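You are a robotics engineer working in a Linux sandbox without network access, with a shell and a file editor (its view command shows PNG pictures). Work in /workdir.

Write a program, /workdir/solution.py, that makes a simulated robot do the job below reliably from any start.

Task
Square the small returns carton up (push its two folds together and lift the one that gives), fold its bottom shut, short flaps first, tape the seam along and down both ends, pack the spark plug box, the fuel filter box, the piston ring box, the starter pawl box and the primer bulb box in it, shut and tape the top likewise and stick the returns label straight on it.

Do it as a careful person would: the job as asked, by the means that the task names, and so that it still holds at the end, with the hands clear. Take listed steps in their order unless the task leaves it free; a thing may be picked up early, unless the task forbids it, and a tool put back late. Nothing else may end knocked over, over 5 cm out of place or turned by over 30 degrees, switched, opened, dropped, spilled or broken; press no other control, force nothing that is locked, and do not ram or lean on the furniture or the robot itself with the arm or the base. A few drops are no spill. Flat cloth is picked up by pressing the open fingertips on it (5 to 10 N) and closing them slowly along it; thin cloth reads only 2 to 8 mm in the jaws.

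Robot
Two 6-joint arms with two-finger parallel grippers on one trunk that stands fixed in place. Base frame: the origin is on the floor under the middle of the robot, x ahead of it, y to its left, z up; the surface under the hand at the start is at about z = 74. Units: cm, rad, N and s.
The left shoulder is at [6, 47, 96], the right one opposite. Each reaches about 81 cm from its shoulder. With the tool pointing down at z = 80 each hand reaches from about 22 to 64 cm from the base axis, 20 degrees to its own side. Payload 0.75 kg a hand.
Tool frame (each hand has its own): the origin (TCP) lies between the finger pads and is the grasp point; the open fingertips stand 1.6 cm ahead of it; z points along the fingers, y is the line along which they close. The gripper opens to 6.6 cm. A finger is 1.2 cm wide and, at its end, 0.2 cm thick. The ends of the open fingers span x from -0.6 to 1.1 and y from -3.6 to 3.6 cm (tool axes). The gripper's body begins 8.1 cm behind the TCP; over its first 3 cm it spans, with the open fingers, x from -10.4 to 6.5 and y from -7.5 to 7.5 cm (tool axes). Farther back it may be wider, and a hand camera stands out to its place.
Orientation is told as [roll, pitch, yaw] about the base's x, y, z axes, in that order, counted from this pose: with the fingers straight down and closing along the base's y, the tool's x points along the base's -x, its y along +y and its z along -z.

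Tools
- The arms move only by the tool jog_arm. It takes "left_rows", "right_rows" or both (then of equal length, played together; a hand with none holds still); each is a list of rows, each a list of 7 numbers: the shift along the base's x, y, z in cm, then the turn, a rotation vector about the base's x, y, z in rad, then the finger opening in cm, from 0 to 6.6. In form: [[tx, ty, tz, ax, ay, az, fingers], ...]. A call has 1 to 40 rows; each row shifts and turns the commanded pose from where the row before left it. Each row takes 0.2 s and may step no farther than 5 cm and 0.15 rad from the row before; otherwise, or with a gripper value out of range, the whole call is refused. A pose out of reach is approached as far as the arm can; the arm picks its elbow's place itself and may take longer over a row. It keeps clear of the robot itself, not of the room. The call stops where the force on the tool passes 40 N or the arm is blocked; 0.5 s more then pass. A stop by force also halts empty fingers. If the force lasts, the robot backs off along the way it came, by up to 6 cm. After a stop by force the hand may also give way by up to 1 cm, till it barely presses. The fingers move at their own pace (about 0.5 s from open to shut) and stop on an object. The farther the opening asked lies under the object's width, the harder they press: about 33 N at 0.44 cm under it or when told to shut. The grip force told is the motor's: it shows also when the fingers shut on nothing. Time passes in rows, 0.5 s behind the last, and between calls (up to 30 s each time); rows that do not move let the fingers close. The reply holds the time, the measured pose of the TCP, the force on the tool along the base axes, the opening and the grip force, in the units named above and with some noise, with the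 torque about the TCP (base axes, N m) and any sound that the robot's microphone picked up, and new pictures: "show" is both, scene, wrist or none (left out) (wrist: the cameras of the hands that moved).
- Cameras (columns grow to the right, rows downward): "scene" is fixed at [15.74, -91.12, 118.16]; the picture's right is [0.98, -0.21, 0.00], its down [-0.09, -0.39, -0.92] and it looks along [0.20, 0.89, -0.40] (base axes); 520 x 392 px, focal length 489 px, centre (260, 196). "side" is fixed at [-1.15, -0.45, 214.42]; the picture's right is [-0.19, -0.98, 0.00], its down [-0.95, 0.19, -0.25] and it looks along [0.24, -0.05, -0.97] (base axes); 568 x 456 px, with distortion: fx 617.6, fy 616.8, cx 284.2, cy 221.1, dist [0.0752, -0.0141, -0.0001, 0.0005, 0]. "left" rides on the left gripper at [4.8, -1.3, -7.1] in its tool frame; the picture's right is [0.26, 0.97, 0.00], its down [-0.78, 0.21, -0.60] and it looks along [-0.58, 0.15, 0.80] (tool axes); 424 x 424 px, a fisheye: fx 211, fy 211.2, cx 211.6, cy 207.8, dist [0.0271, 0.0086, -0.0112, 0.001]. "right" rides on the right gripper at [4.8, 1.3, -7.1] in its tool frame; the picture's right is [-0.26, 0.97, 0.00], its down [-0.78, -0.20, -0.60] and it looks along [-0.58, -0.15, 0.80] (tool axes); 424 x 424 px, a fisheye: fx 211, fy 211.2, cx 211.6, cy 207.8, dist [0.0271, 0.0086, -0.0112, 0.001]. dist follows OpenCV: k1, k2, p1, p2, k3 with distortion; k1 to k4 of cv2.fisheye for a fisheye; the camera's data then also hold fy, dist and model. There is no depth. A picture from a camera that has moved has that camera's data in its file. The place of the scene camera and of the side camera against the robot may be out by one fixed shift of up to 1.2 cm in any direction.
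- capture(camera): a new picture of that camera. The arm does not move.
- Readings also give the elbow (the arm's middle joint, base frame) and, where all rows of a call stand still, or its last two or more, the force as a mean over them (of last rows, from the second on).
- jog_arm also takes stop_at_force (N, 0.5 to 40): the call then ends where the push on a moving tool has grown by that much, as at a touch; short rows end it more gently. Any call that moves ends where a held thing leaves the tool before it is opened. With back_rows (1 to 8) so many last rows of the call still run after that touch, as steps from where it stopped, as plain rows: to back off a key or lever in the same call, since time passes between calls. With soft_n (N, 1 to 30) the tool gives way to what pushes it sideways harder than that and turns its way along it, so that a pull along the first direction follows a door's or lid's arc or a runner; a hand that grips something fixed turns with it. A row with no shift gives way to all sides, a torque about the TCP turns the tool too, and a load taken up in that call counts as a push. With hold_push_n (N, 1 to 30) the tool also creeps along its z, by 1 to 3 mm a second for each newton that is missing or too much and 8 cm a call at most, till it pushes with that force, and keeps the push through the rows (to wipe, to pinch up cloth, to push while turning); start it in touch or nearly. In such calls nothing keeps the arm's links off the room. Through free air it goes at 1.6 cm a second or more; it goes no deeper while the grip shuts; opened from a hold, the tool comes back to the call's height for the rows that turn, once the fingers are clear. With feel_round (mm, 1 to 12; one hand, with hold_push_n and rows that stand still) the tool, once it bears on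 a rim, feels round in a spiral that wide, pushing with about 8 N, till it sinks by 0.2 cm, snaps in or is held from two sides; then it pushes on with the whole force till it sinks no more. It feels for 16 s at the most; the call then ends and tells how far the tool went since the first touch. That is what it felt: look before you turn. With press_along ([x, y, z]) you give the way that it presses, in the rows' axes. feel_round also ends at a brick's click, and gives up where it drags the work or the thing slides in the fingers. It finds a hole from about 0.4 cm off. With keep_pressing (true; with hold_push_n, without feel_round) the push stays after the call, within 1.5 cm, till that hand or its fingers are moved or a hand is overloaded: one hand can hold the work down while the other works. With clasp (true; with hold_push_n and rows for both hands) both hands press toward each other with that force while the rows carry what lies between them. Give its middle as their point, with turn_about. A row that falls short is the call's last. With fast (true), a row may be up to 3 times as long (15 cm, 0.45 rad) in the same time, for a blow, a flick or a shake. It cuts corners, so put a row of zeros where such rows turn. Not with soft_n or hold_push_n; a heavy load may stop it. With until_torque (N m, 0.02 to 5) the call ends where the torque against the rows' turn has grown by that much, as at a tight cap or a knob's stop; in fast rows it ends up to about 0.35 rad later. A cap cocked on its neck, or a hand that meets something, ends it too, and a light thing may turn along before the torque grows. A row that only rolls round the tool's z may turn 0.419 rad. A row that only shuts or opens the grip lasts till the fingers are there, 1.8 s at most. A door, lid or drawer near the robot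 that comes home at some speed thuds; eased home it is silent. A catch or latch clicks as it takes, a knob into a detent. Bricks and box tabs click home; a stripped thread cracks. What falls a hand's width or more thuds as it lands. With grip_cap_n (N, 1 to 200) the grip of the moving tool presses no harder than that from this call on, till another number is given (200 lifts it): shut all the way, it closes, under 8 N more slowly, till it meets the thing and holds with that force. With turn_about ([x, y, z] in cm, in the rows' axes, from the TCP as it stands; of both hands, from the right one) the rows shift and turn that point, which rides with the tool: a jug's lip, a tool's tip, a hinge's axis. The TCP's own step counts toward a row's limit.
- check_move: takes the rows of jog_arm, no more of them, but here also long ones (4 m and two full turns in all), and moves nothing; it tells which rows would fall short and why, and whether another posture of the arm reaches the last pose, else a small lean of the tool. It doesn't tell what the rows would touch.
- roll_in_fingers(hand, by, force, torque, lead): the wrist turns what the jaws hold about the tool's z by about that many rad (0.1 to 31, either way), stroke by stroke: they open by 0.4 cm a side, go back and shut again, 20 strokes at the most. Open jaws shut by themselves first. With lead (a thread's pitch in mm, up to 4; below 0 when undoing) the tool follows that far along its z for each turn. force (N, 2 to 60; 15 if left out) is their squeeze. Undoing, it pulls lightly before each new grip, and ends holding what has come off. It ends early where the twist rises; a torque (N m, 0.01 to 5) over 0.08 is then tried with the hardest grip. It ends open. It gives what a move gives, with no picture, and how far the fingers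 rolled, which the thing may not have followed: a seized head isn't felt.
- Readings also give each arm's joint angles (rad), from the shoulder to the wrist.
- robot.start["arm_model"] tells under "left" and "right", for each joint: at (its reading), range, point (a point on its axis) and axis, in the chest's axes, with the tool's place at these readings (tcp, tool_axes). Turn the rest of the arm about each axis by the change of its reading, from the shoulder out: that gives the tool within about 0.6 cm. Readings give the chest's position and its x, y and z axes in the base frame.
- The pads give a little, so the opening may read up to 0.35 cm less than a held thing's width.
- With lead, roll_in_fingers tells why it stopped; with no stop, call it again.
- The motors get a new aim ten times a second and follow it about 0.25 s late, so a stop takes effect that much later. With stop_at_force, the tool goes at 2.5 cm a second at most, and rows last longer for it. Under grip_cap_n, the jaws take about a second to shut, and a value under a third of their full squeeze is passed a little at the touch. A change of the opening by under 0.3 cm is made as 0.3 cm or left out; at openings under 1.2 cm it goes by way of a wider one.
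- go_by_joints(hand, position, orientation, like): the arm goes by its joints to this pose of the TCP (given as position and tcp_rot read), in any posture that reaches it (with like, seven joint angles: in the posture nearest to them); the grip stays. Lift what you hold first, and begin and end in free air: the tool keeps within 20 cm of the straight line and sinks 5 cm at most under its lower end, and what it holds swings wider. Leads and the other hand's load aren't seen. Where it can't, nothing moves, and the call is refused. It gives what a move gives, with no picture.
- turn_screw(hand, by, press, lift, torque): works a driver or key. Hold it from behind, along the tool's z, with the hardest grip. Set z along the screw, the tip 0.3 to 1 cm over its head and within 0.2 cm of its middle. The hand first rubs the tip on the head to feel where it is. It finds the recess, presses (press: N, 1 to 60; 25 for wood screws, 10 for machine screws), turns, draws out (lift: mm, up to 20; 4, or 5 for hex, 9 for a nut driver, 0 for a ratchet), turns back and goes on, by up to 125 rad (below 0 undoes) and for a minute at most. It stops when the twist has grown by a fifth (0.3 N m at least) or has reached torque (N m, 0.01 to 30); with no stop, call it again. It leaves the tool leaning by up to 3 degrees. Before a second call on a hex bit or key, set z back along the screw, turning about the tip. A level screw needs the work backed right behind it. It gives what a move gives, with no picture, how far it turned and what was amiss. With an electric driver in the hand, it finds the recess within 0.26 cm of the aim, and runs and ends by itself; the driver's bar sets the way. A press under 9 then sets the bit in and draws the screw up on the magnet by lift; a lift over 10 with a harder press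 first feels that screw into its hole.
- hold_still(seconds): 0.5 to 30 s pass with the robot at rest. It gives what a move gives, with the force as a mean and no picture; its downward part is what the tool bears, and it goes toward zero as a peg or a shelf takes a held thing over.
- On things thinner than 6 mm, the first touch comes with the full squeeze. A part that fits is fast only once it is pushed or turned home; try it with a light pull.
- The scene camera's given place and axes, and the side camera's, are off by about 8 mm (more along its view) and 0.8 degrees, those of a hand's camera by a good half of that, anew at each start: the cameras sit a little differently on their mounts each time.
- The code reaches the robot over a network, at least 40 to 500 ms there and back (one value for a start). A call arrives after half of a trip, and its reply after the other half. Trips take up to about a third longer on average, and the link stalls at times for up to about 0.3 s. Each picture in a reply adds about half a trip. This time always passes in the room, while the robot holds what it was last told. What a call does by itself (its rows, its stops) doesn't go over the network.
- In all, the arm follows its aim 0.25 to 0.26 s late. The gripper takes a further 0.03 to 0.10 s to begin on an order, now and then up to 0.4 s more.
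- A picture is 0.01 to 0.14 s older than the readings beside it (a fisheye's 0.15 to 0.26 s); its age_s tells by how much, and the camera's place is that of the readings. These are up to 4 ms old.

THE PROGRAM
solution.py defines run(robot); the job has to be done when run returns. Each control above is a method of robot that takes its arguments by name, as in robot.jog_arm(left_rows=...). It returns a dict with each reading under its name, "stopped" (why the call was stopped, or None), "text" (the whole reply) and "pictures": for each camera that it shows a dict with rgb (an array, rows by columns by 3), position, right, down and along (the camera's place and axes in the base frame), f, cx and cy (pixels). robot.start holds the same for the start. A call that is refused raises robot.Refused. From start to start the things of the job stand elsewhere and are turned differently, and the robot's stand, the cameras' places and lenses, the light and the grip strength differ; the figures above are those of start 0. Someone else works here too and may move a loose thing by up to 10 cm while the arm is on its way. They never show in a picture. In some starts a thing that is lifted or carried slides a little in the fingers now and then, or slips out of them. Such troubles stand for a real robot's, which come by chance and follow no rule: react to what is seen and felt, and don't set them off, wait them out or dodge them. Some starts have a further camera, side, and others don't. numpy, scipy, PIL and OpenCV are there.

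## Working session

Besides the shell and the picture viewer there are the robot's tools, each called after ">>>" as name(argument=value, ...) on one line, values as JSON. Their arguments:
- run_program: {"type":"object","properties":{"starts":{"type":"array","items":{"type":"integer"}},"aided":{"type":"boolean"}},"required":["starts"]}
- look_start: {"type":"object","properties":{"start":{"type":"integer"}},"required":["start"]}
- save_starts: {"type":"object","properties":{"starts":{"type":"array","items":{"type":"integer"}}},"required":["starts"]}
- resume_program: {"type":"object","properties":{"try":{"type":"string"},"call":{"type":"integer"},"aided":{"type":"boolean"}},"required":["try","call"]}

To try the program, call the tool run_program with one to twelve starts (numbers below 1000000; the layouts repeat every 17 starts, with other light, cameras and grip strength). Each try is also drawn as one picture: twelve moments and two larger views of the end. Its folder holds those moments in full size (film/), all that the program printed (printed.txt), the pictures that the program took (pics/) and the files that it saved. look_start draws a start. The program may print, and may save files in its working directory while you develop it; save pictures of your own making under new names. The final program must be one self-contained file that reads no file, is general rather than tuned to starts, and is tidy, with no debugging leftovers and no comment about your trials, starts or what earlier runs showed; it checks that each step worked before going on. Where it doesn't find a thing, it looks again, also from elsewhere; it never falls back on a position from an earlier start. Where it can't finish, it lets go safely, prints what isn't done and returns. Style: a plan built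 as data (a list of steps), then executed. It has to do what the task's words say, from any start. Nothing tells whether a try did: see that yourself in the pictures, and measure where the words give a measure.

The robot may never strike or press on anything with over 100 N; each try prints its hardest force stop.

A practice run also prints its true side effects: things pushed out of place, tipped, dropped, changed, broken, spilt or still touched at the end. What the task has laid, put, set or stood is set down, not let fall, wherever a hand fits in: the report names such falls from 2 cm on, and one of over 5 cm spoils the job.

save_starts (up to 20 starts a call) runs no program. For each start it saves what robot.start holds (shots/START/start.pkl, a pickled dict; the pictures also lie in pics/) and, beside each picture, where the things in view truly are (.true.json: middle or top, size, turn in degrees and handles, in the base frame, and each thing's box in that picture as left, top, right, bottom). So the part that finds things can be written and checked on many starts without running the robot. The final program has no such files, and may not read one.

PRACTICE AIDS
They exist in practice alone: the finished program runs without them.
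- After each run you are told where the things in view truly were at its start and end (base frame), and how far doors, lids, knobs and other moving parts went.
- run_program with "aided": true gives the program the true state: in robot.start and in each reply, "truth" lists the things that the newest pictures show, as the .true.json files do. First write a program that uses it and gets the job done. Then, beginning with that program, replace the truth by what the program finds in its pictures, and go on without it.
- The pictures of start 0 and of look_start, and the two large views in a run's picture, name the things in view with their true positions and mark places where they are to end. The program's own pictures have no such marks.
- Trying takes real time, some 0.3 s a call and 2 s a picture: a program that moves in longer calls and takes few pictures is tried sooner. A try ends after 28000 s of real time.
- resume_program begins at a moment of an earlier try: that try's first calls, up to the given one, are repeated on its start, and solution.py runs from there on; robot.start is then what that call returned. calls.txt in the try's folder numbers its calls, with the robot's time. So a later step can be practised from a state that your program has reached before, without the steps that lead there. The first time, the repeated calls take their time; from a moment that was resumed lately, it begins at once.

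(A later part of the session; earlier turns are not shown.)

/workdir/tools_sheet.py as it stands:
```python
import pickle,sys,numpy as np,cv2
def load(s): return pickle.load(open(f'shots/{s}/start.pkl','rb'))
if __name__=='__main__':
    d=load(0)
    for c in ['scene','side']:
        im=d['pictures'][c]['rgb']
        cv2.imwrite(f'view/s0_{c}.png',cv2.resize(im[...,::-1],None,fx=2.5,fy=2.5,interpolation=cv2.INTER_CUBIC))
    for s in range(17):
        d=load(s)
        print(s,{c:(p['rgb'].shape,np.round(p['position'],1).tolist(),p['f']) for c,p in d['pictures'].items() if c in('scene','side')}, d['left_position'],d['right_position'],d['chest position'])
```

View /workdir/view/sheet_side0.png

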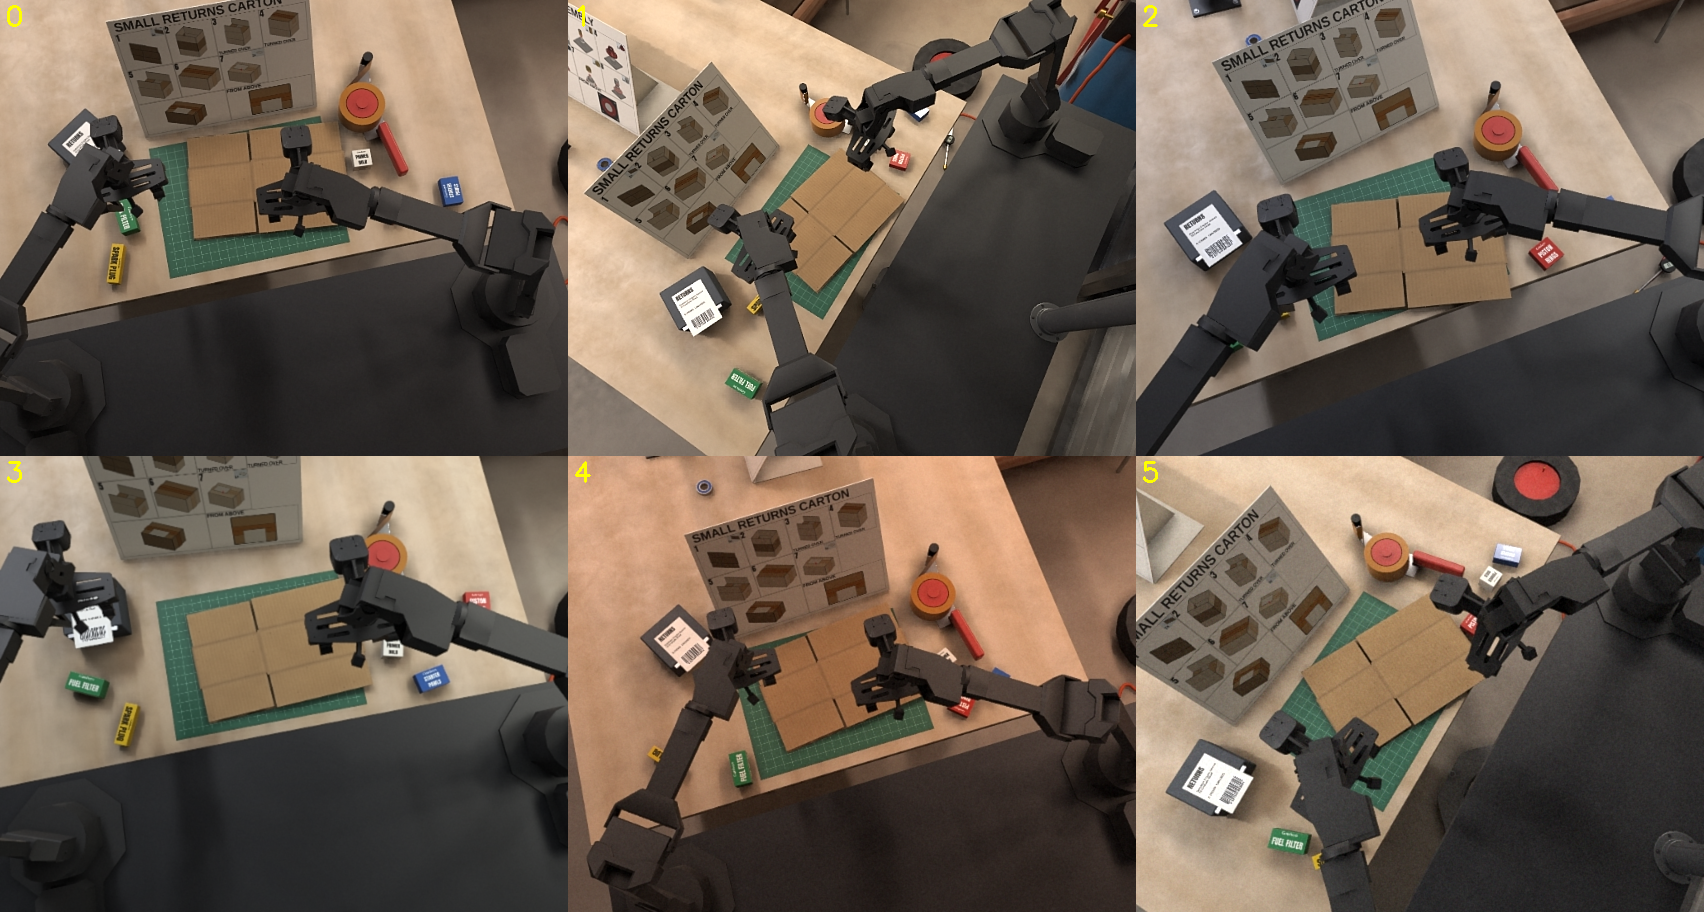

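View /workdir/view/sheet_scene0.png

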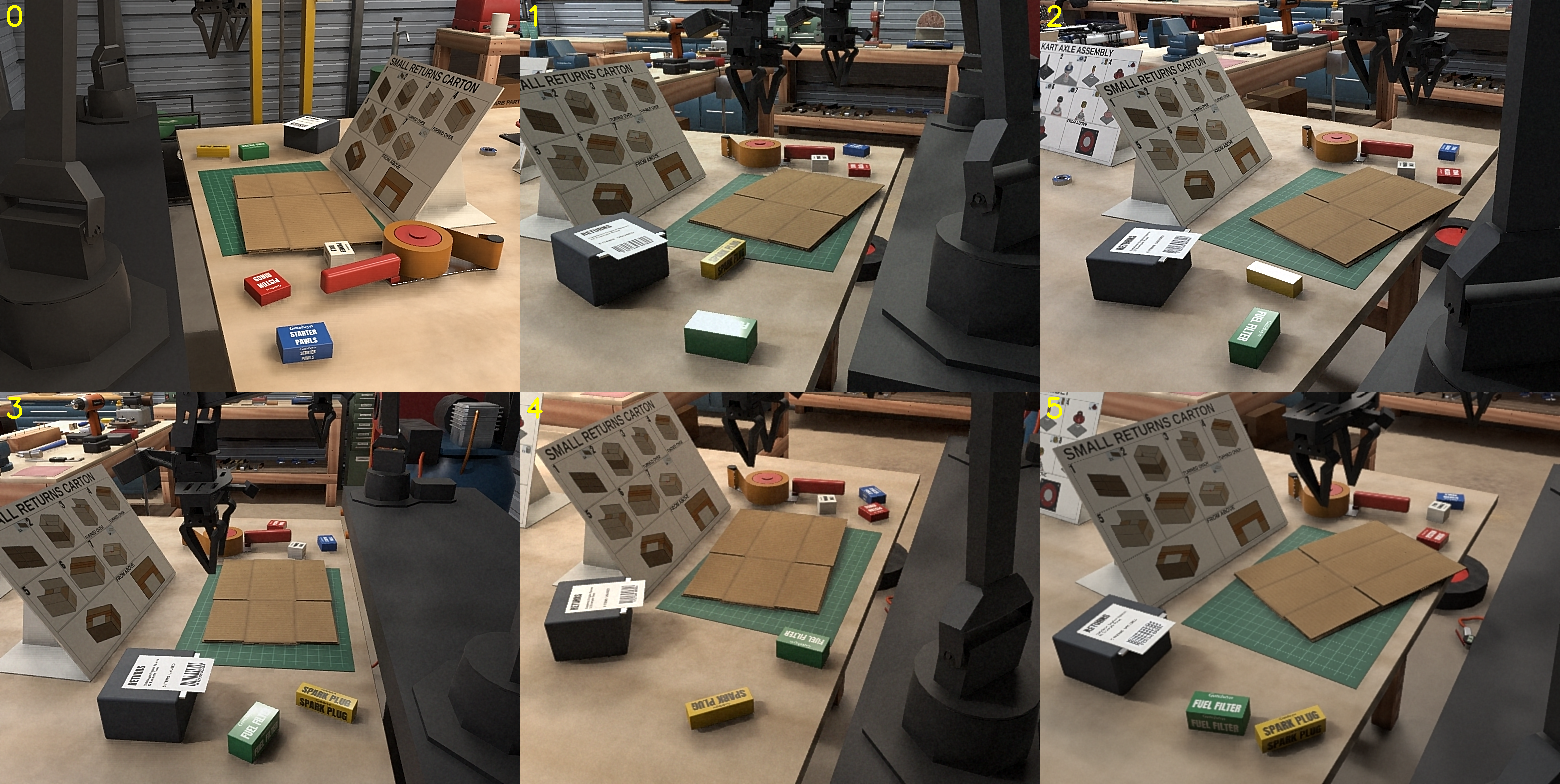

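View /workdir/view/sheet_side1.png

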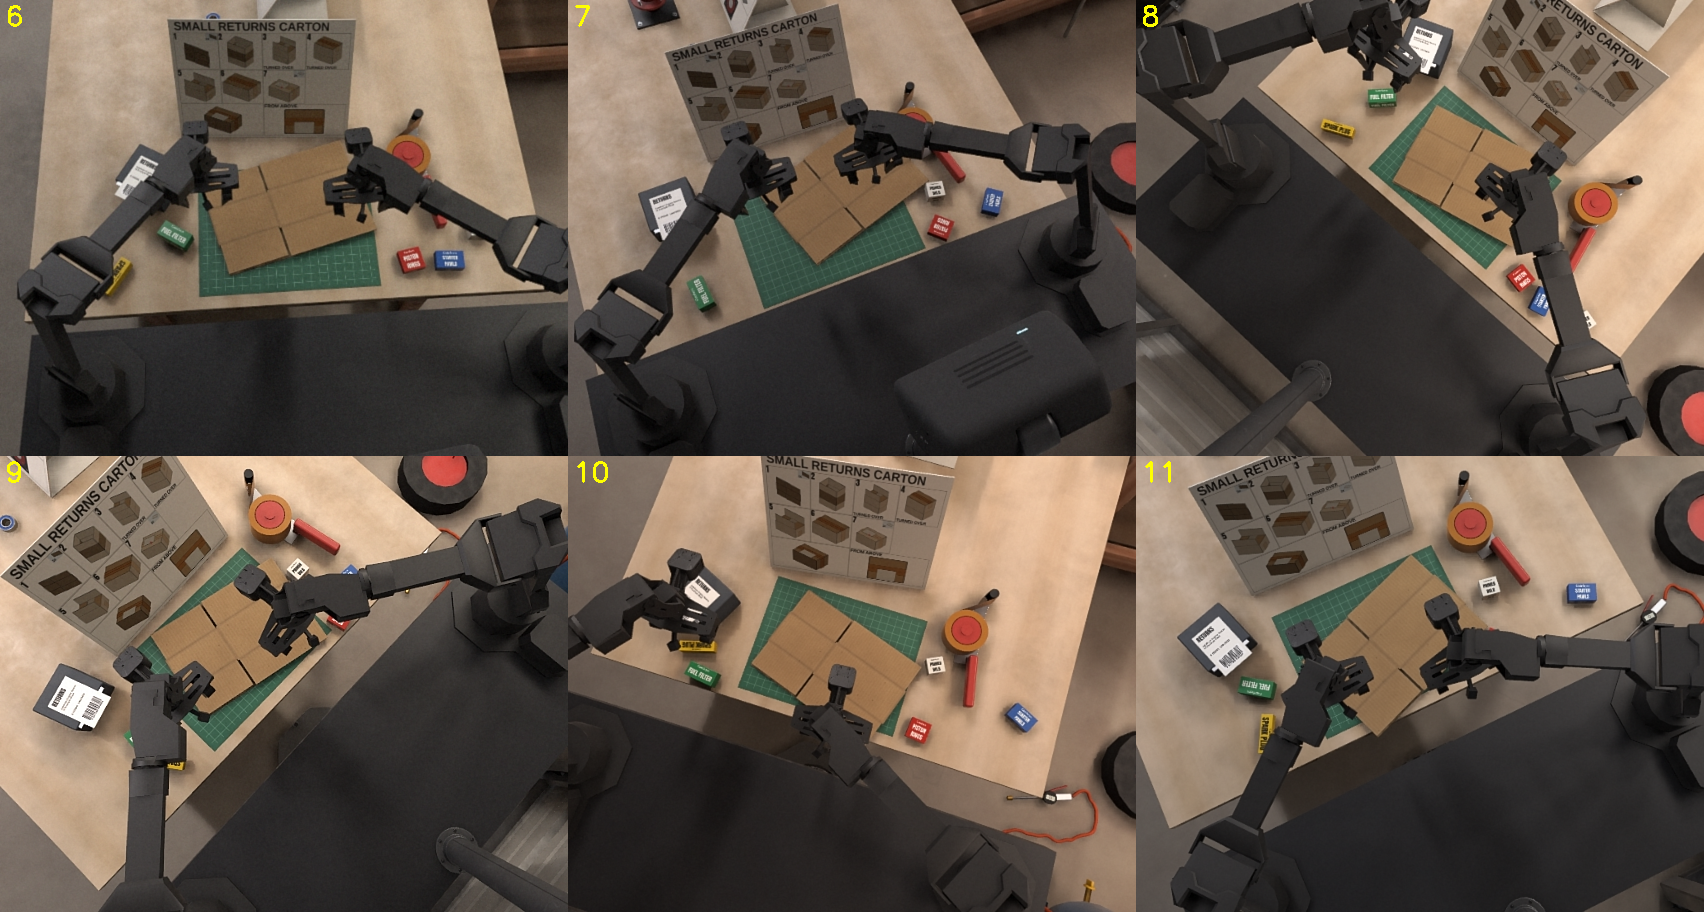

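View /workdir/view/sheet_side2.png

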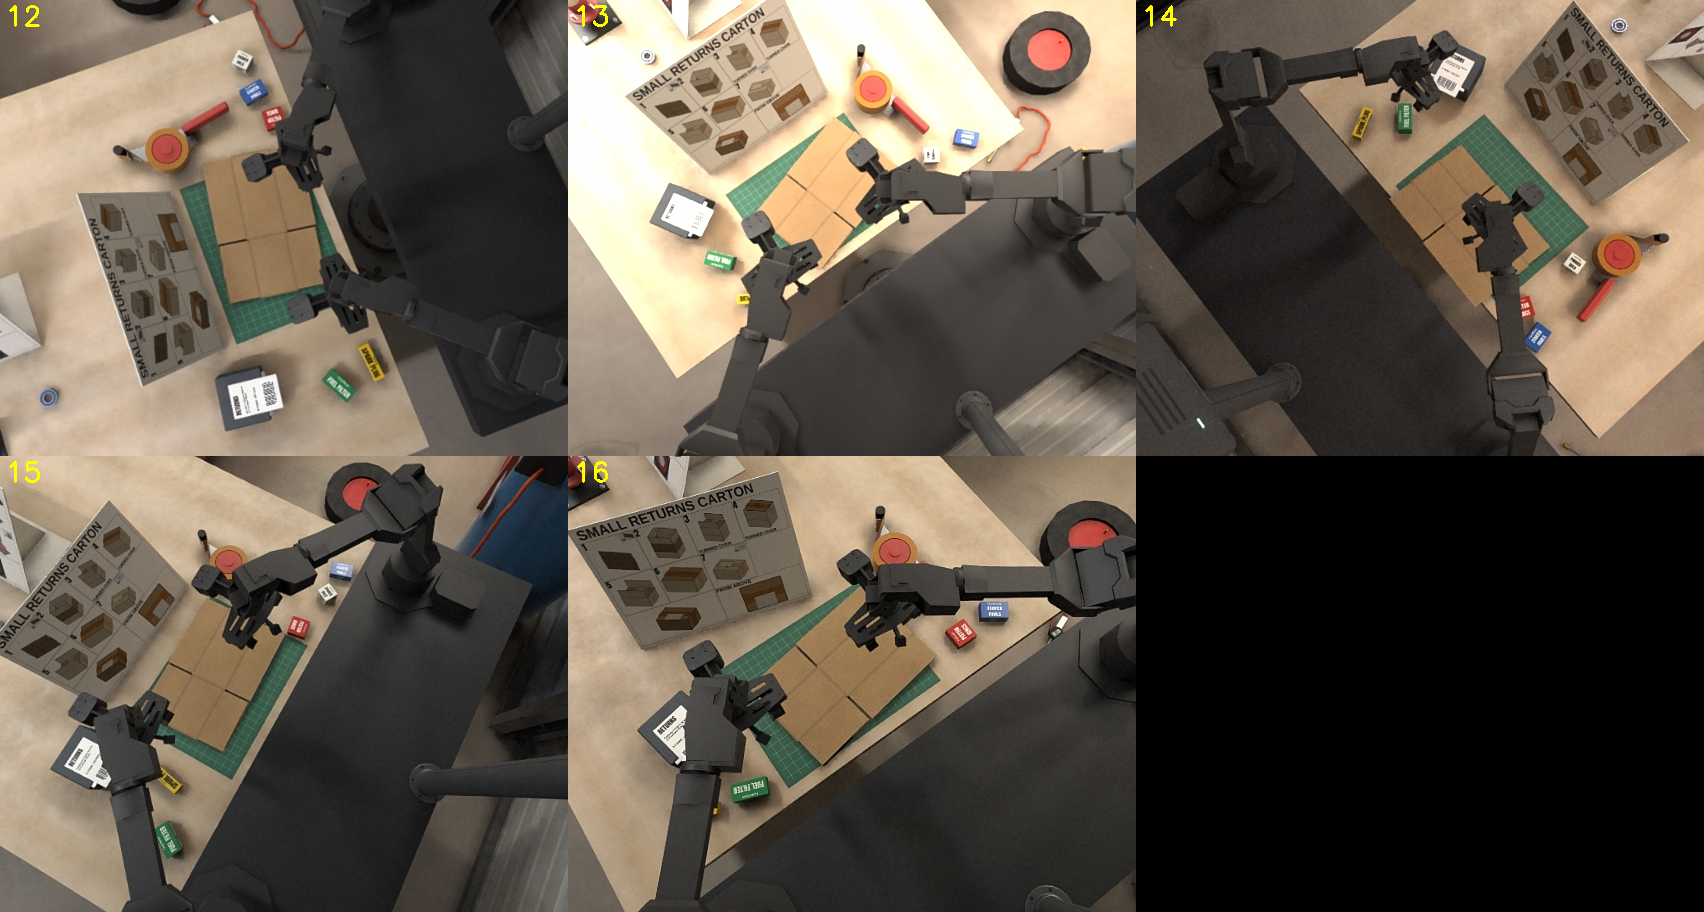

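```bash
cd /workdir; cat > t2.py <<'E'
import json
for s in [0,5]:
    th={}
    for c in ['scene','side','left','right']:
        for t in json.load(open(f'shots/{s}/pics/000_{c}.true.json'))['things']: th[t['name']]=t
    for n,t in th.items():
        if 'carton' in n or 'label' in n: print({k:v for k,v in t.items() if k!='box'})
names=set()
for s in range(17):
    for c in ['scene','side','left','right']:
        for t in json.load(open(f'shots/{s}/pics/000_{c}.true.json'))['things']: names.add(t['name'])
print(names)
E
python3 t2.py
```

```text
{'name': 'small returns carton inside', 'top': [40.7, 3.6, 82.0], 'size': [20.8, 13.8], 'yaw': -96.0}
{'name': 'returns label', 'centre': [57.4, 33.2, 81.5], 'size': [7.6, 11.4, 0.0], 'yaw': -53.0, 'tilt': 0, 'foot_top_z': [81.4, 81.6]}
{'name': 'small returns carton left bottom flap', 'centre': [37.0, 7.5, 75.0], 'handles': [[33.8, 5.4, 75.1]], 'moves': 'turns', 'axis': [-0.1, -0.99, 0.03], 'pivot': [40.8, 7.1, 75.0], 'now': 0.0, 'shut_open': [90.0, 0.0]}
{'name': 'small returns carton back bottom flap', 'centre': [34.8, -10.9, 75.3], 'handles': [[31.5, -14.1, 75.3]], 'moves': 'turns', 'axis': [-0.1, -1.0, 0.0], 'pivot': [38.6, -11.3, 75.3], 'now': 0.0, 'shut_open': [90.0, 0.0]}
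{'name': 'small returns carton left wall', 'centre': [45.4, 6.7, 75.0], 'moves': 'turns', 'axis': [-1.0, 0.1, 0.0], 'pivot': [44.7, -0.8, 75.1], 'now': 2.0, 'shut_open': [90.0, 0.0]}
{'name': 'small returns carton right bottom flap', 'centre': [34.8, -14.4, 74.6], 'handles': [[32.1, -11.7, 74.6]], 'moves': 'turns', 'axis': [0.1, 0.99, -0.03], 'pivot': [38.6, -14.8, 74.6], 'now': -0.0, 'shut_open': [90.0, 0.0]}
{'name': 'small returns carton front bottom flap', 'centre': [36.2, 4.0, 74.4], 'handles': [[33.6, 7.9, 74.4]], 'moves': 'turns', 'axis': [0.1, 1.0, 0.0], 'pivot': [40.0, 3.7, 74.4], 'now': 0.0, 'shut_open': [90.0, 0.0]}
{'name': 'small returns carton back wall', 'centre': [43.6, -11.8, 75.3], 'moves': 'turns', 'axis': [-1.0, 0.1, 0.0], 'pivot': [42.5, -22.7, 75.1], 'now': 178.0, 'shut_open': [90.0, 0.0]}
{'name': 'small returns carton right wall', 'centre': [43.3, -15.3, 74.6], 'moves': 'turns', 'axis': [-1.0, 0.1, 0.0], 'pivot': [44.0, -7.8, 74.5], 'now': 2.0, 'shut_open': [90.0, 0.0]}
{'name': 'small returns carton left top flap', 'centre': [53.9, 5.8, 75.0], 'handles': [[56.8, 5.5, 75.0]], 'moves': 'turns', 'axis': [0.1, 0.99, -0.03], 'pivot': [50.1, 6.2, 75.0], 'now': 0.0, 'shut_open': [90.0, 0.0]}
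{'name': 'label feeder', 'centre': [59.5, 34.8, 77.7], 'size': [12.0, 11.8, 7.5], 'yaw': -53.0, 'tilt': 0, 'foot_top_z': [74.0, 81.5]}
{'name': 'small returns carton', 'centre': [48.0, 1.0, 74.4], 'size': [22.0, 10.1, 0.4], 'yaw': -115.0, 'tilt': 0, 'foot_top_z': [74.2, 74.5]}
{'name': 'small returns carton inside', 'top': [44.0, 2.9, 82.0], 'size': [20.8, 13.8], 'yaw': -115.0}
{'name': 'returns label', 'centre': [61.9, 33.6, 81.5], 'size': [7.6, 11.4, 0.0], 'yaw': -85.0, 'tilt': 0, 'foot_top_z': [81.4, 81.6]}
{'name': 'small returns carton left bottom flap', 'centre': [41.9, 7.8, 75.0], 'handles': [[38.1, 6.9, 75.1]], 'moves': 'turns', 'axis': [-0.43, -0.9, 0.03], 'pivot': [45.3, 6.2, 75.0], 'now': 0.0, 'shut_open': [90.0, 0.0]}
{'name': 'small returns carton back bottom flap', 'centre': [33.6, -8.8, 75.3], 'handles': [[29.4, -10.7, 75.3]], 'moves': 'turns', 'axis': [-0.43, -0.9, 0.0], 'pivot': [37.0, -10.4, 75.3], 'now': 0.0, 'shut_open': [90.0, 0.0]}
{'name': 'small returns carton right bottom flap', 'centre': [32.4, -12.1, 74.6], 'handles': [[30.8, -8.7, 74.6]], 'moves': 'turns', 'axis': [0.43, 0.9, -0.03], 'pivot': [35.9, -13.7, 74.6], 'now': -0.0, 'shut_open': [90.0, 0.0]}
{'name': 'small returns carton front bottom flap', 'centre': [40.0, 4.8, 74.4], 'handles': [[38.8, 9.3, 74.4]], 'moves': 'turns', 'axis': [0.43, 0.9, 0.0], 'pivot': [43.5, 3.1, 74.4], 'now': 0.0, 'shut_open': [90.0, 0.0]}
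{'name': 'small returns carton back wall', 'centre': [41.6, -12.6, 75.3], 'moves': 'turns', 'axis': [-0.9, 0.43, 0.0], 'pivot': [36.9, -22.5, 75.1], 'now': 178.0, 'shut_open': [90.0, 0.0]}
{'name': 'small returns carton left wall', 'centre': [49.5, 4.2, 75.0], 'moves': 'turns', 'axis': [-0.9, 0.43, 0.0], 'pivot': [46.3, -2.6, 75.1], 'now': 2.0, 'shut_open': [90.0, 0.0]}
{'name': 'small returns carton back top flap', 'centre': [49.6, -16.4, 75.3], 'handles': [[52.3, -17.6, 75.3]], 'moves': 'turns', 'axis': [0.43, 0.9, 0.0], 'pivot': [46.2, -14.7, 75.3], 'now': 0.0, 'shut_open': [90.0, 0.0]}
{'name': 'small returns carton left top flap', 'centre': [57.2, 0.5, 75.0], 'handles': [[59.9, -0.8, 75.0]], 'moves': 'turns', 'axis': [0.43, 0.9, -0.03], 'pivot': [53.8, 2.2, 75.0], 'now': 0.0, 'shut_open': [90.0, 0.0]}
{'small returns carton right wall', 'small returns carton left wall', 'small returns carton inside', 'starter pawl box', 'returns label', 'small returns carton back top flap', 'label feeder', 'small returns carton right bottom flap', 'spark plug box', 'primer bulb box', 'small returns carton left bottom flap', 'small returns carton front bottom flap', 'small returns carton', 'small returns carton left top flap', 'small returns carton front top flap', 'fuel filter box', 'small returns carton back wall', 'small returns carton back bottom flap', 'piston ring box'}
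```

```bash
mkdir -p /workdir/dev && cd /workdir && cat > dev/base.py <<'E'
import math
import numpy as np
import cv2
from scipy.spatial.transform import Rotation as Rot

TABLE = 74.0
R0 = np.diag([-1.0, 1.0, -1.0])
EX, EY, EZ = np.eye(3)


def vec(*a):
    return np.array(a, float)


def unit(v):
    v = np.asarray(v, float)
    return v / np.linalg.norm(v)


def rot(axis, deg):
    return Rot.from_rotvec(unit(axis) * math.radians(deg)).as_matrix()


def rotvec(R):
    return Rot.from_matrix(R).as_rotvec()


def frame(z, y=None, x=None):
    """Tool axes with the fingers along z, closing as nearly as possible along y (or with x given)."""
    z = unit(z)
    if y is None:
        y = np.cross(z, x)
    y = unit(np.asarray(y, float) - z * np.dot(y, z))
    return np.column_stack([np.cross(y, z), y, z])


class Cam:
    def __init__(self, pic):
        self.rgb = pic.get('rgb')
        self.p = np.array(pic['position'], float)
        R = np.column_stack([pic['right'], pic['down'], pic['along']]).astype(float)
        u, _, vt = np.linalg.svd(R)
        self.R = u @ vt
        self.f = vec(pic['f'], pic.get('fy', pic['f']))
        self.c = vec(pic['cx'], pic['cy'])
        self.model = pic.get('model', 'pinhole')
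        self.dist = np.array(pic.get('dist', [0] * 5), float)

    def project(self, P):
        P = np.asarray(P, float)
        q = (P - self.p) @ self.R
        x, y, z = q[..., 0], q[..., 1], q[..., 2]
        k = self.dist
        if self.model == 'fisheye':
            r = np.hypot(x, y) + 1e-9
            t = np.arctan2(r, z)
            t2 = t * t
            s = t * (1 + t2 * (k[0] + t2 * (k[1] + t2 * (k[2] + t2 * k[3])))) / r
            s = np.where(t < 1.4, s, 1e3)
            u, v = x * s, y * s
        else:
            z = np.maximum(z, 1e-3)
            x, y = x / z, y / z
            r2 = np.minimum(x * x + y * y, 2.0)
            s = 1 + r2 * (k[0] + r2 * (k[1] + r2 * k[4]))
            u = x * s + 2 * k[2] * x * y + k[3] * (r2 + 2 * x * x)
            v = y * s + k[2] * (r2 + 2 * y * y) + 2 * k[3] * x * y
        return np.stack([u, v], -1) * self.f + self.c

    def rays(self, px):
        m = (np.asarray(px, float) - self.c) / self.f
        k = self.dist
        if self.model == 'fisheye':
            d = np.linalg.norm(m, axis=-1) + 1e-9
            t = d.copy()
            for _ in range(8):
                t2 = t * t
                t = d / (1 + t2 * (k[0] + t2 * (k[1] + t2 * (k[2] + t2 * k[3]))))
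            q = np.concatenate([m * (np.sin(t) / d)[..., None], np.cos(t)[..., None]], -1)
        else:
            n = m.copy()
            for _ in range(8):
                x, y = n[..., 0], n[..., 1]
                r2 = x * x + y * y
                s = 1 + r2 * (k[0] + r2 * (k[1] + r2 * k[4]))
                dx = 2 * k[2] * x * y + k[3] * (r2 + 2 * x * x)
                dy = k[2] * (r2 + 2 * y * y) + 2 * k[3] * x * y
                n = (m - np.stack([dx, dy], -1)) / s[..., None]
            q = np.concatenate([n, np.ones(n.shape[:-1] + (1,))], -1)
            q /= np.linalg.norm(q, axis=-1, keepdims=True)
        return q @ self.R.T

    def on_plane(self, px, z):
        d = self.rays(px)
        return self.p + d * ((z - self.p[2]) / d[..., 2])[..., None]
E
cat > t3.py <<'E'
import sys; sys.path.insert(0,'dev')
from base import *
from tools_sheet import load
d=load(0); c=Cam(d['pictures']['side'])
for n,px,z in [('hub',(362,103),80),('hend',(402,172),78),('hstart',(383,125),78),('roller',(367,57),80),('board bl',(146,139),74),('board br',(316,108),74),('mat',(171,277),74),('mat',(349,241),74),('mat',(149,149),74),('edge',(28,320),74),('edge',(440,238),74),('plat',(80,340),83),('plat',(450,253),83)]:
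    print(n,c.on_plane(px,z).round(1))
E
python3 t3.py
```

```text
hub [ 56.8 -30.4  80. ]
hend [ 39.  -36.1  78. ]
hstart [ 51.2 -34.5  78. ]
roller [ 68.2 -34.2  80. ]
board bl [60.2 21.5 74. ]
board br [ 60.3 -20.4  74. ]
mat [25.7 20.7 74. ]
mat [ 26.1 -21.1  74. ]
mat [57.6 21.2 74. ]
edge [22.4 53.  74. ]
edge [ 22.8 -41.9  74. ]
plat [14.6 39.6 83. ]
plat [ 17.6 -40.5  83. ]
```

```bash
cd /workdir && cat > dev/motion0.py <<'E'

HANDS = ('left', 'right')


def pose_of(reply, hand):
    return (np.array(reply[hand + '_position'], float),
            Rot.from_euler('xyz', reply[hand + '_tcp_rot']).as_matrix() @ R0)


class Bot:
    def __init__(self, robot):
        self.robot = robot
        self.last = robot.start
        self.cmd = {h: pose_of(robot.start, h) for h in HANDS}
        self.grip = {h: min(6.6, robot.start[h + '_opening']) for h in HANDS}

    def rows(self, hand, p, R, g, n):
        p0, Ra = self.cmd[hand]
        dp, dr = (p - p0) / n, rotvec(R @ Ra.T) / n
        return [[*map(float, dp), *map(float, dr), float(g)] for _ in range(n)]

    def move(self, step=3.0, turn=0.12, settle=0, show='none', **kw):
        goals = {h: kw.pop(h) for h in HANDS if h in kw}
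        n = 1
        for h, (p, R, g) in goals.items():
            p0, Ra = self.cmd[h]
            n = max(n, math.ceil(np.linalg.norm(p - p0) / step), math.ceil(np.linalg.norm(rotvec(R @ Ra.T)) / turn))
        args = {h + '_rows': self.rows(h, p, R, g, n) + [[0, 0, 0, 0, 0, 0, g]] * settle for h, (p, R, g) in goals.items()}
        self.last = self.robot.jog_arm(show=show, **args, **kw)
        for h, (p, R, g) in goals.items():
            self.cmd[h] = (np.array(p, float), R)
            q, S = pose_of(self.last, h)
            print(h, 'cmd', np.round(p, 2), 'err', np.round(q - p, 2), 'rerr', np.round(np.degrees(rotvec(S @ R.T)), 1),
                  'F', self.last[h + '_contact_force'], 'open', self.last[h + '_opening'], self.last['stopped'], 't', self.last['time'])
        return self.last
E
cat > dev/e1.py <<'E'

import os, pickle
def look_at(hand, cam, target, up):
    """tool pose putting the camera at cam looking at target"""
    s = 1 if hand == 'right' else -1
    c = vec(4.8, 1.3 * s, -7.1)
    right = vec(-0.26 * s, 0.97, 0); along = vec(-0.58, -0.15 * s, 0.80)
    along = unit(along); right = unit(right - along * (right @ along)); down = np.cross(along, right)
    A = unit(np.array(target, float) - cam); D = unit(np.array(up, float) - A * (A @ up)); Rr = np.cross(D, A)
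    R = np.column_stack([Rr, D, A]) @ np.column_stack([right, down, along]).T
    return np.array(cam, float) - R @ c, R

def run(robot):
    print(os.getcwd(), os.listdir('.'), os.path.exists('/workdir/dev'))
    print([a for a in dir(robot) if not a.startswith('_')])
    b = Bot(robot)
    r = b.move(right=(vec(50, -32, 92), R0, 6.6), left=(vec(48, 30, 92), R0, 6.6), show='both')
    print(r['text'])
    print({k: v for k, v in r.items() if k not in ('text', 'pictures')})
    r = b.move(right=(vec(50, -32, 92), R0, 6.6), left=(vec(48, 30, 92), R0, 6.6), settle=3)
    r = b.move(right=(vec(50, -32, 92), R0, 6.6), left=(vec(48, 30, 92), R0, 6.6), settle=3)
    r = b.move(right=(vec(60, -33, 85), rot(EY,-10) @ R0, 6.6), left=(vec(52, 28, 86), rot(EZ,37) @ R0, 6.6), show='wrist', settle=2)
    print(robot.check_move(right_rows=[[0, 30, 0, 0, 0, 0, 6.6]]))
    r = b.move(right=(vec(62, -38, 86), rot(EZ, 60) @ R0, 6.6), left=(vec(52, 10, 92), rot(EZ, -20) @ rot(EY, -25) @ R0, 6.6), show='wrist', settle=2)
    r = b.move(right=(vec(62, -41, 82), rot(EZ, 80) @ rot(EY, -15) @ R0, 6.6), left=(vec(52, -4, 92), rot(EZ, -20) @ rot(EY, -25) @ R0, 6.6), show='wrist', settle=2)
    r = b.move(right=(vec(62, -36, 90), rot(EZ, 0) @ R0, 6.6), left=(vec(42, 10, 95), R0, 6.6))
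    r = b.move(right=(vec(63, -30, 86), rot(EZ, -60) @ rot(EY, -10) @ R0, 6.6), show='wrist', settle=2)
    r = robot.capture(camera='scene')
    print(r['text'], r.keys())
E
cat dev/base.py dev/motion0.py dev/e1.py > solution.py
```

```text
(no output)
```

>>> run_program(starts=[0], aided=true)

```text
start 0: the program ran to its end; ended at 19 s after 10 calls; force stops 0; side effects: none; picture: runs/002_start0/film.png
truly, at the start (base frame, cm): spark plug box middle [31.5, 33.1, 75.3], turned 164.0 degrees; small returns carton inside top [40.7, 3.6, 82.0], turned -96.0 degrees; fuel filter box middle [41.8, 29.2, 75.7], turned -172.0 degrees; piston ring box middle [31.1, -32.0, 75.0], turned -162.0 degrees; starter pawl box middle [32.7, -45.3, 75.2], turned -3.0 degrees; primer bulb box middle [44.4, -26.8, 75.6], turned -94.0 degrees; returns label middle [57.4, 33.2, 81.5], turned -53.0 degrees; small returns carton left bottom flap middle [37.0, 7.5, 75.0], turned to 0.0 degrees (shut 90.0, open 0.0); small returns carton back bottom flap middle [34.8, -10.9, 75.3], turned to 0.0 degrees (shut 90.0, open 0.0); small returns carton left wall middle [45.4, 6.7, 75.0], turned to 2.0 degrees (shut 90.0, open 0.0); small returns carton right bottom flap middle [34.8, -14.4, 74.6], turned to -0.0 degrees (shut 90.0, open 0.0); small returns carton front bottom flap middle [36.2, 4.0, 74.4], turned to 0.0 degrees (shut 90.0, open 0.0); small returns carton back wall middle [43.6, -11.8, 75.3], turned to 178.0 degrees (shut 90.0, open 0.0); small returns carton right wall middle [43.3, -15.3, 74.6], turned to 2.0 degrees (shut 90.0, open 0.0); small returns carton left top flap middle [53.9, 5.8, 75.0], turned to 0.0 degrees (shut 90.0, open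 0.0); label feeder middle [59.5, 34.8, 77.7], turned -53.0 degrees
truly, at the end (base frame, cm): spark plug box middle [31.5, 33.1, 75.3], turned 164.0 degrees; small returns carton inside top [40.7, 3.6, 82.0], turned -96.0 degrees; fuel filter box middle [41.8, 29.2, 75.7], turned -172.0 degrees; piston ring box middle [31.1, -32.0, 75.0], turned -162.0 degrees; starter pawl box middle [32.7, -45.3, 75.2], turned -3.0 degrees; primer bulb box middle [44.4, -26.8, 75.6], turned -94.0 degrees; returns label middle [57.4, 33.2, 81.5], turned -53.0 degrees; red tape gun middle [53.4, -31.1, 76.9], turned 10.0 degrees; small returns carton left wall middle [45.4, 6.7, 75.0], turned to 2.0 degrees (shut 90.0, open 0.0); small returns carton left bottom flap middle [37.0, 7.5, 75.0], turned to 0.0 degrees (shut 90.0, open 0.0); small returns carton right top flap middle [51.7, -16.1, 74.6], turned to -0.0 degrees (shut 90.0, open 0.0); small returns carton front bottom flap middle [36.2, 4.0, 74.4], turned to 0.0 degrees (shut 90.0, open 0.0); small returns carton back top flap middle [52.5, -12.6, 75.3], turned to 0.0 degrees (shut 90.0, open 0.0); small returns carton left top flap middle [53.9, 5.8, 75.0], turned to 0.0 degrees (shut 90.0, open 0.0); small returns carton front top flap middle [53.9, 2.3, 74.4], turned to 0.0 degrees (shut 90.0, open 0.0); small returns carton right wall middle [43.3, -15.3, 74.6], turned to 2.0 degrees (shut 90.0, open 0.0)
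truly, parts that move: small returns carton left bottom flap turns from 90 (shut) to 0 (open) degrees: 0 at the start, 0 to 0 on the way, 0 at the end; small returns carton back bottom flap turns from 90 (shut) to 0 (open) degrees: 0 at the start, 0 to 0 on the way, 0 at the end; small returns carton left wall turns from 90 (shut) to 0 (open) degrees: 2 at the start, 2 to 2 on the way, 2 at the end; small returns carton right bottom flap turns from 90 (shut) to 0 (open) degrees: -0 at the start, -0 to -0 on the way, -0 at the end; small returns carton front bottom flap turns from 90 (shut) to 0 (open) degrees: 0 at the start, 0 to 0 on the way, 0 at the end; small returns carton back wall turns from 90 (shut) to 0 (open) degrees: 178 at the start, 178 to 178 on the way, 178 at the end; small returns carton right wall turns from 90 (shut) to 0 (open) degrees: 2 at the start, 2 to 2 on the way, 2 at the end; small returns carton left top flap turns from 90 (shut) to 0 (open) degrees: 0 at the start, 0 to 0 on the way, 0 at the end
 0.0], 'yaw': -53.0, 'tilt': 0, 'foot_top_z': [81.4, 81.6]}, {'name': 'red tape gun', 'centre': [53.4, -31.1, 76.9], 'size': [30.7, 12.5, 5.8], 'yaw': 10.0, 'tilt': 0, 'foot_top_z': [74.0, 79.8], 'handles': [[44.5, -34.4, 76.9]]}, {'name': 'label feeder', 'centre': [59.5, 34.8, 77.7], 'size': [12.0, 11.8, 7.5], 'yaw': -53.0, 'tilt': 0, 'foot_top_z': [74.0, 81.5]}, {'name': 'small returns carton right top flap', 'centre': [51.7, -16.1, 74.6], 'handles': [[54.7, -16.4, 74.6]], 'moves': 'turns', 'axis': [-0.1, -0.99, 0.03], 'pivot': [47.9, -15.7, 74.6], 'now': -0.0, 'shut_open': [90.0, 0.0]}, {'name': 'small returns carton back top flap', 'centre': [52.5, -12.6, 75.3], 'handles': [[55.4, -12.9, 75.3]], 'moves': 'turns', 'axis': [0.1, 1.0, 0.0], 'pivot':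 [48.7, -12.3, 75.3], 'now': 0.0, 'shut_open': [90.0, 0.0]}, {'name': 'small returns carton left wall', 'centre': [45.4, 6.7, 75.0], 'moves': 'turns', 'axis': [-1.0, 0.1, 0.0], 'pivot': [44.7, -0.8, 75.1], 'now': 2.0, 'shut_open': [90.0, 0.0]}, {'name': 'small returns carton left top flap', 'centre': [53.9, 5.8, 75.0], 'handles': [[56.8, 5.5, 75.0]], 'moves': 'turns', 'axis': [0.1, 0.99, -0.03], 'pivot': [50.1, 6.2, 75.0], 'now': 0.0, 'shut_open': [90.0, 0.0]}, {'name': 'small returns carton right wall', 'centre': [43.3, -15.3, 74.6], 'moves': 'turns', 'axis': [-1.0, 0.1, 0.0], 'pivot': [44.0, -7.8, 74.5], 'now': 2.0, 'shut_open': [90.0, 0.0]}, {'name': 'small returns carton left bottom flap', 'centre': [37.0, 7.5, 75.0], 'handles': [[33.8, 5.4, 75.1]], 'moves': 'turns', 'axis': [-0.1, -0.99, 0.03], 'pivot': [40.8, 7.1, 75.0], 'now': 0.0, 'shut_open': [90.0, 0.0]}], 'pictures': {}}
left cmd [52. 10. 92.] err [-0.23  0.47 -0.27] rerr [-0.1  0.8  0.2] F [-4.4, 4.4, 0.4] open 6.6 None t 10.8
right cmd [ 62. -38.  86.] err [-0.42 -0.12 -0.01] rerr [ 1.   1.5 -0.2] F [-9.5, -0.7, -0.7] open 6.6 None t 10.8
left cmd [52. -4. 92.] err [ 0.03  3.09 -0.8 ] rerr [-0.1  0.5  0.1] F [1.0, 0.4, -0.4] open 6.6 None t 12.8
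right cmd [ 62. -41.  82.] err [-0.24 -0.09  0.09] rerr [0.3 1.8 0.5] F [2.3, 0.3, 0.2] open 6.6 None t 12.8
left cmd [42. 10. 95.] err [ 0.2   2.76 -1.57] rerr [ 1.1  0.6 -0.3] F [5.3, -5.6, -0.1] open 6.6 None t 15.8
right cmd [ 62. -36.  90.] err [-0.22 -0.35 -0.02] rerr [1.  0.6 0.1] F [-9.0, -1.6, -1.5] open 6.6 None t 15.8
right cmd [ 63. -30.  86.] err [-0.39 -0.32 -0.08] rerr [-0.   0.1  0.1] F [-8.2, -3.2, 0.0] open 6.6 None t 18.5
taken dict_keys(['stopped', 'text', 'taken', 'truth', 'pictures'])
```

```bash
cd /workdir; ls runs/002_start0 runs/002_start0/*/; cut -c1-300 runs/002_start0/printed.txt | head -50; cat runs/002_start0/calls.txt | cut -c1-200
```

```text
runs/002_start0:
calls.txt
film
film.png
pics
printed.txt
solution.py

runs/002_start0/film/:
00_0s.png
01_0s.png
02_3s.png
03_3s.png
04_8s.png
05_8s.png
06_16s.png
07_16s.png
08_19s.png
09_19s.png
10_19s.png
11_19s.png

runs/002_start0/pics/:
000_left.json
000_left.png
000_right.json
000_right.png
000_scene.json
000_scene.png
000_side.json
000_side.png
001_left.json
001_left.png
001_right.json
001_right.png
001_scene.json
001_scene.png
004_left.json
004_left.png
004_right.json
004_right.png
007_left.json
007_left.png
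007_right.json
007_right.png
008_left.json
008_left.png
008_right.json
008_right.png
011_right.json
011_right.png
012_scene.json
012_scene.png
/workdir/runs/002_start0 ['.link', 'solution.py', 'printed.txt', 'pics'] True
['Refused', 'start']
left cmd [48. 30. 92.] err [-0.47  0.25  0.2 ] rerr [-0.1  0.5 -0.2] F [-5.0, 1.3, -0.1] open 6.6 None t 3.1
right cmd [ 50. -32.  92.] err [-0.44 -0.21  0.25] rerr [ 0.4  0.6 -0. ] F [-4.9, -1.2, 0.2] open 6.6 None t 3.1
time: 3.1
left_position: [47.53, 30.25, 92.2]
left_tcp_rot: [-0.002, 0.008, -0.004]
left_contact_force: [-5.0, 1.3, -0.1]
left_moment: [0.09, 0.11, 0.0]
left_opening: 6.6
left_gripper_force: 0.1
left_joint angles: [0.38, 0.374, 0.0, 1.522, 0.005, 1.253, 0.375]
left_elbow: [21.31, 40.89, 121.79]
right_position: [49.56, -32.21, 92.25]
right_tcp_rot: [0.007, 0.011, 0.0]
right_contact_force: [-4.9, -1.2, 0.2]
right_moment: [-0.08, 0.12, -0.01]
right_opening: 6.6
right_gripper_force: 0.0
right_joint angles: [0.323, 0.414, 0.0, 1.457, 0.01, 1.279, 0.319]
right_elbow: [22.6, -41.49, 121.08]
left joints allow a turn about the tool's z of: [3.316, -2.618]
right joints allow a turn about the tool's z of: [2.618, -3.316]
chest position: [0.01, 0.01, 95.99]
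chest axes: [[1.0, 0.0, 0.0], [0.0, 1.0, 0.0], [0.0, 0.0, 1.0]]
{'stopped': None, 'time': 3.1, 'left_position': [47.53, 30.25, 92.2], 'left_tcp_rot': [-0.002, 0.008, -0.004], 'left_contact_force': [-5.0, 1.3, -0.1], 'left_moment': [0.09, 0.11, 0.0], 'left_opening': 6.6, 'left_gripper_force': 0.1, 'left_joint angles': [0.38, 0.374, 0.0, 1.522, 0.005, 1.253, 0.375
left cmd [48. 30. 92.] err [-0.42  0.24  0.21] rerr [-0.2  0.4 -0.2] F [-4.5, 1.7, -0.2] open 6.6 None t 4.5
right cmd [ 50. -32.  92.] err [-0.36 -0.22  0.25] rerr [ 0.7  0.5 -0. ] F [-3.9, -1.3, -0.5] open 6.6 None t 4.5
left cmd [48. 30. 92.] err [-0.38  0.24  0.25] rerr [-0.2  0.3 -0.2] F [-3.1, 1.7, 0.2] open 6.6 None t 5.8
right cmd [ 50. -32.  92.] err [-0.33 -0.22  0.26] rerr [ 0.7  0.5 -0. ] F [-3.5, -0.8, -0.3] open 6.6 None t 5.8
left cmd [52. 28. 86.] err [-0.44  0.31  0.06] rerr [ 0.4 -0.1  0.1] F [-4.6, 1.7, 0.7] open 6.6 None t 8.0
right cmd [ 60. -33.  85.] err [-0.57 -0.07 -0.09] rerr [0.7 0.6 0. ] F [-6.3, -1.0, 1.6] open 6.6 None t 8.0
{'stopped': None, 'text': 'right hand would fall short: row 1 (row 1: joint 2 at its end (1 is at the shoulder); short by 10.9 cm and 0.0 rad; no clear posture reaches the last pose from here)', 'right hand would fall short': 'row 1 (row 1: joint 2 at its end (1 is at the shoulder); short by 10.9 cm
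left cmd [52. 10. 92.] err [-0.23  0.47 -0.27] rerr [-0.1  0.8  0.2] F [-4.4, 4.4, 0.4] open 6.6 None t 10.8
right cmd [ 62. -38.  86.] err [-0.42 -0.12 -0.01] rerr [ 1.   1.5 -0.2] F [-9.5, -0.7, -0.7] open 6.6 None t 10.8
left cmd [52. -4. 92.] err [ 0.03  3.09 -0.8 ] rerr [-0.1  0.5  0.1] F [1.0, 0.4, -0.4] open 6.6 None t 12.8
right cmd [ 62. -41.  82.] err [-0.24 -0.09  0.09] rerr [0.3 1.8 0.5] F [2.3, 0.3, 0.2] open 6.6 None t 12.8
left cmd [42. 10. 95.] err [ 0.2   2.76 -1.57] rerr [ 1.1  0.6 -0.3] F [5.3, -5.6, -0.1] open 6.6 None t 15.8
right cmd [ 62. -36.  90.] err [-0.22 -0.35 -0.02] rerr [1.  0.6 0.1] F [-9.0, -1.6, -1.5] open 6.6 None t 15.8
right cmd [ 63. -30.  86.] err [-0.39 -0.32 -0.08] rerr [-0.   0.1  0.1] F [-8.2, -3.2, 0.0] open 6.6 None t 18.5
taken dict_keys(['stopped', 'text', 'taken', 'truth', 'pictures'])
1 3.1 s jog_arm
2 4.5 s jog_arm
3 5.8 s jog_arm
4 8.0 s jog_arm
5 8.1 s check_move
6 10.8 s jog_arm
7 12.8 s jog_arm
8 15.8 s jog_arm
9 18.5 s jog_arm
10 18.6 s capture
```

View /workdir/runs/002_start0/film.png

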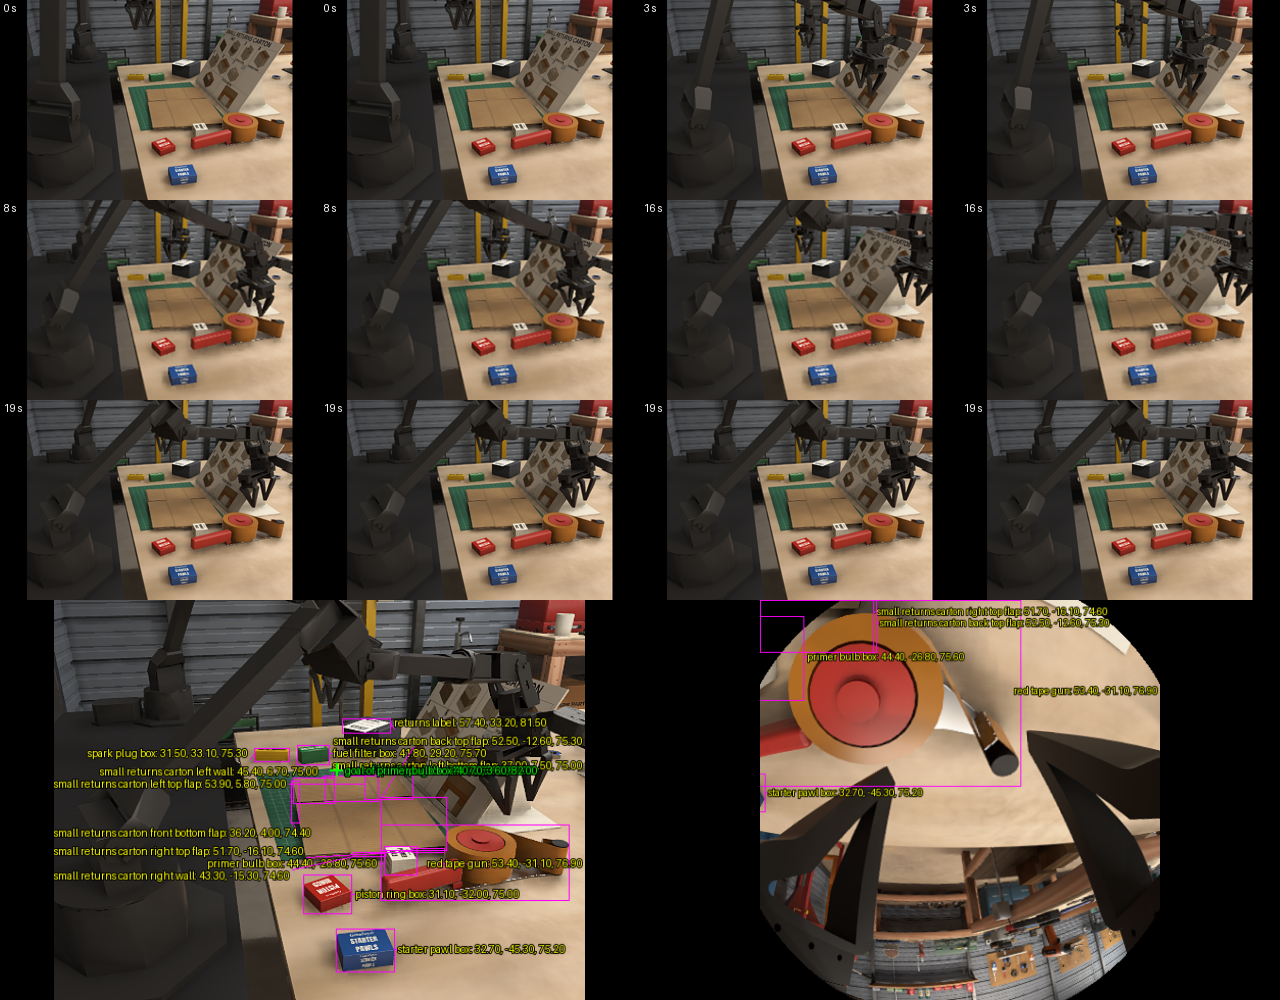

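```bash
cd /workdir; cat > mont.py <<'E'
import sys,cv2,numpy as np,glob
# usage: mont.py out scale cols files...
out,sc,cols=sys.argv[1],float(sys.argv[2]),int(sys.argv[3])
ims=[]
for f in sys.argv[4:]:
    crop=None
    if ':' in f: f,c=f.split(':'); crop=list(map(int,c.split(',')))
    im=cv2.imread(f)
    if crop: im=im[crop[1]:crop[3],crop[0]:crop[2]]
    im=cv2.resize(im,None,fx=sc,fy=sc,interpolation=cv2.INTER_CUBIC if sc>1 else cv2.INTER_AREA)
    cv2.putText(im,f.split('/')[-1][:-4],(3,14),0,0.5,(0,255,255),1)
    ims.append(im)
H=max(i.shape[0] for i in ims);W=max(i.shape[1] for i in ims)
rows=(len(ims)+cols-1)//cols
M=np.zeros((H*rows,W*cols,3),np.uint8)
for k,i in enumerate(ims): M[k//cols*H:k//cols*H+i.shape[0],k%cols*W:k%cols*W+i.shape[1]]=i
cv2.imwrite(out,M)
E
P=runs/002_start0/pics; python3 mont.py view/a.png 1.8 2 $P/001_right.png $P/004_right.png $P/007_right.png $P/008_right.png; python3 mont.py view/b.png 1.8 2 $P/001_left.png $P/004_left.png $P/007_left.png $P/008_left.png
```

```text
(no output)
```

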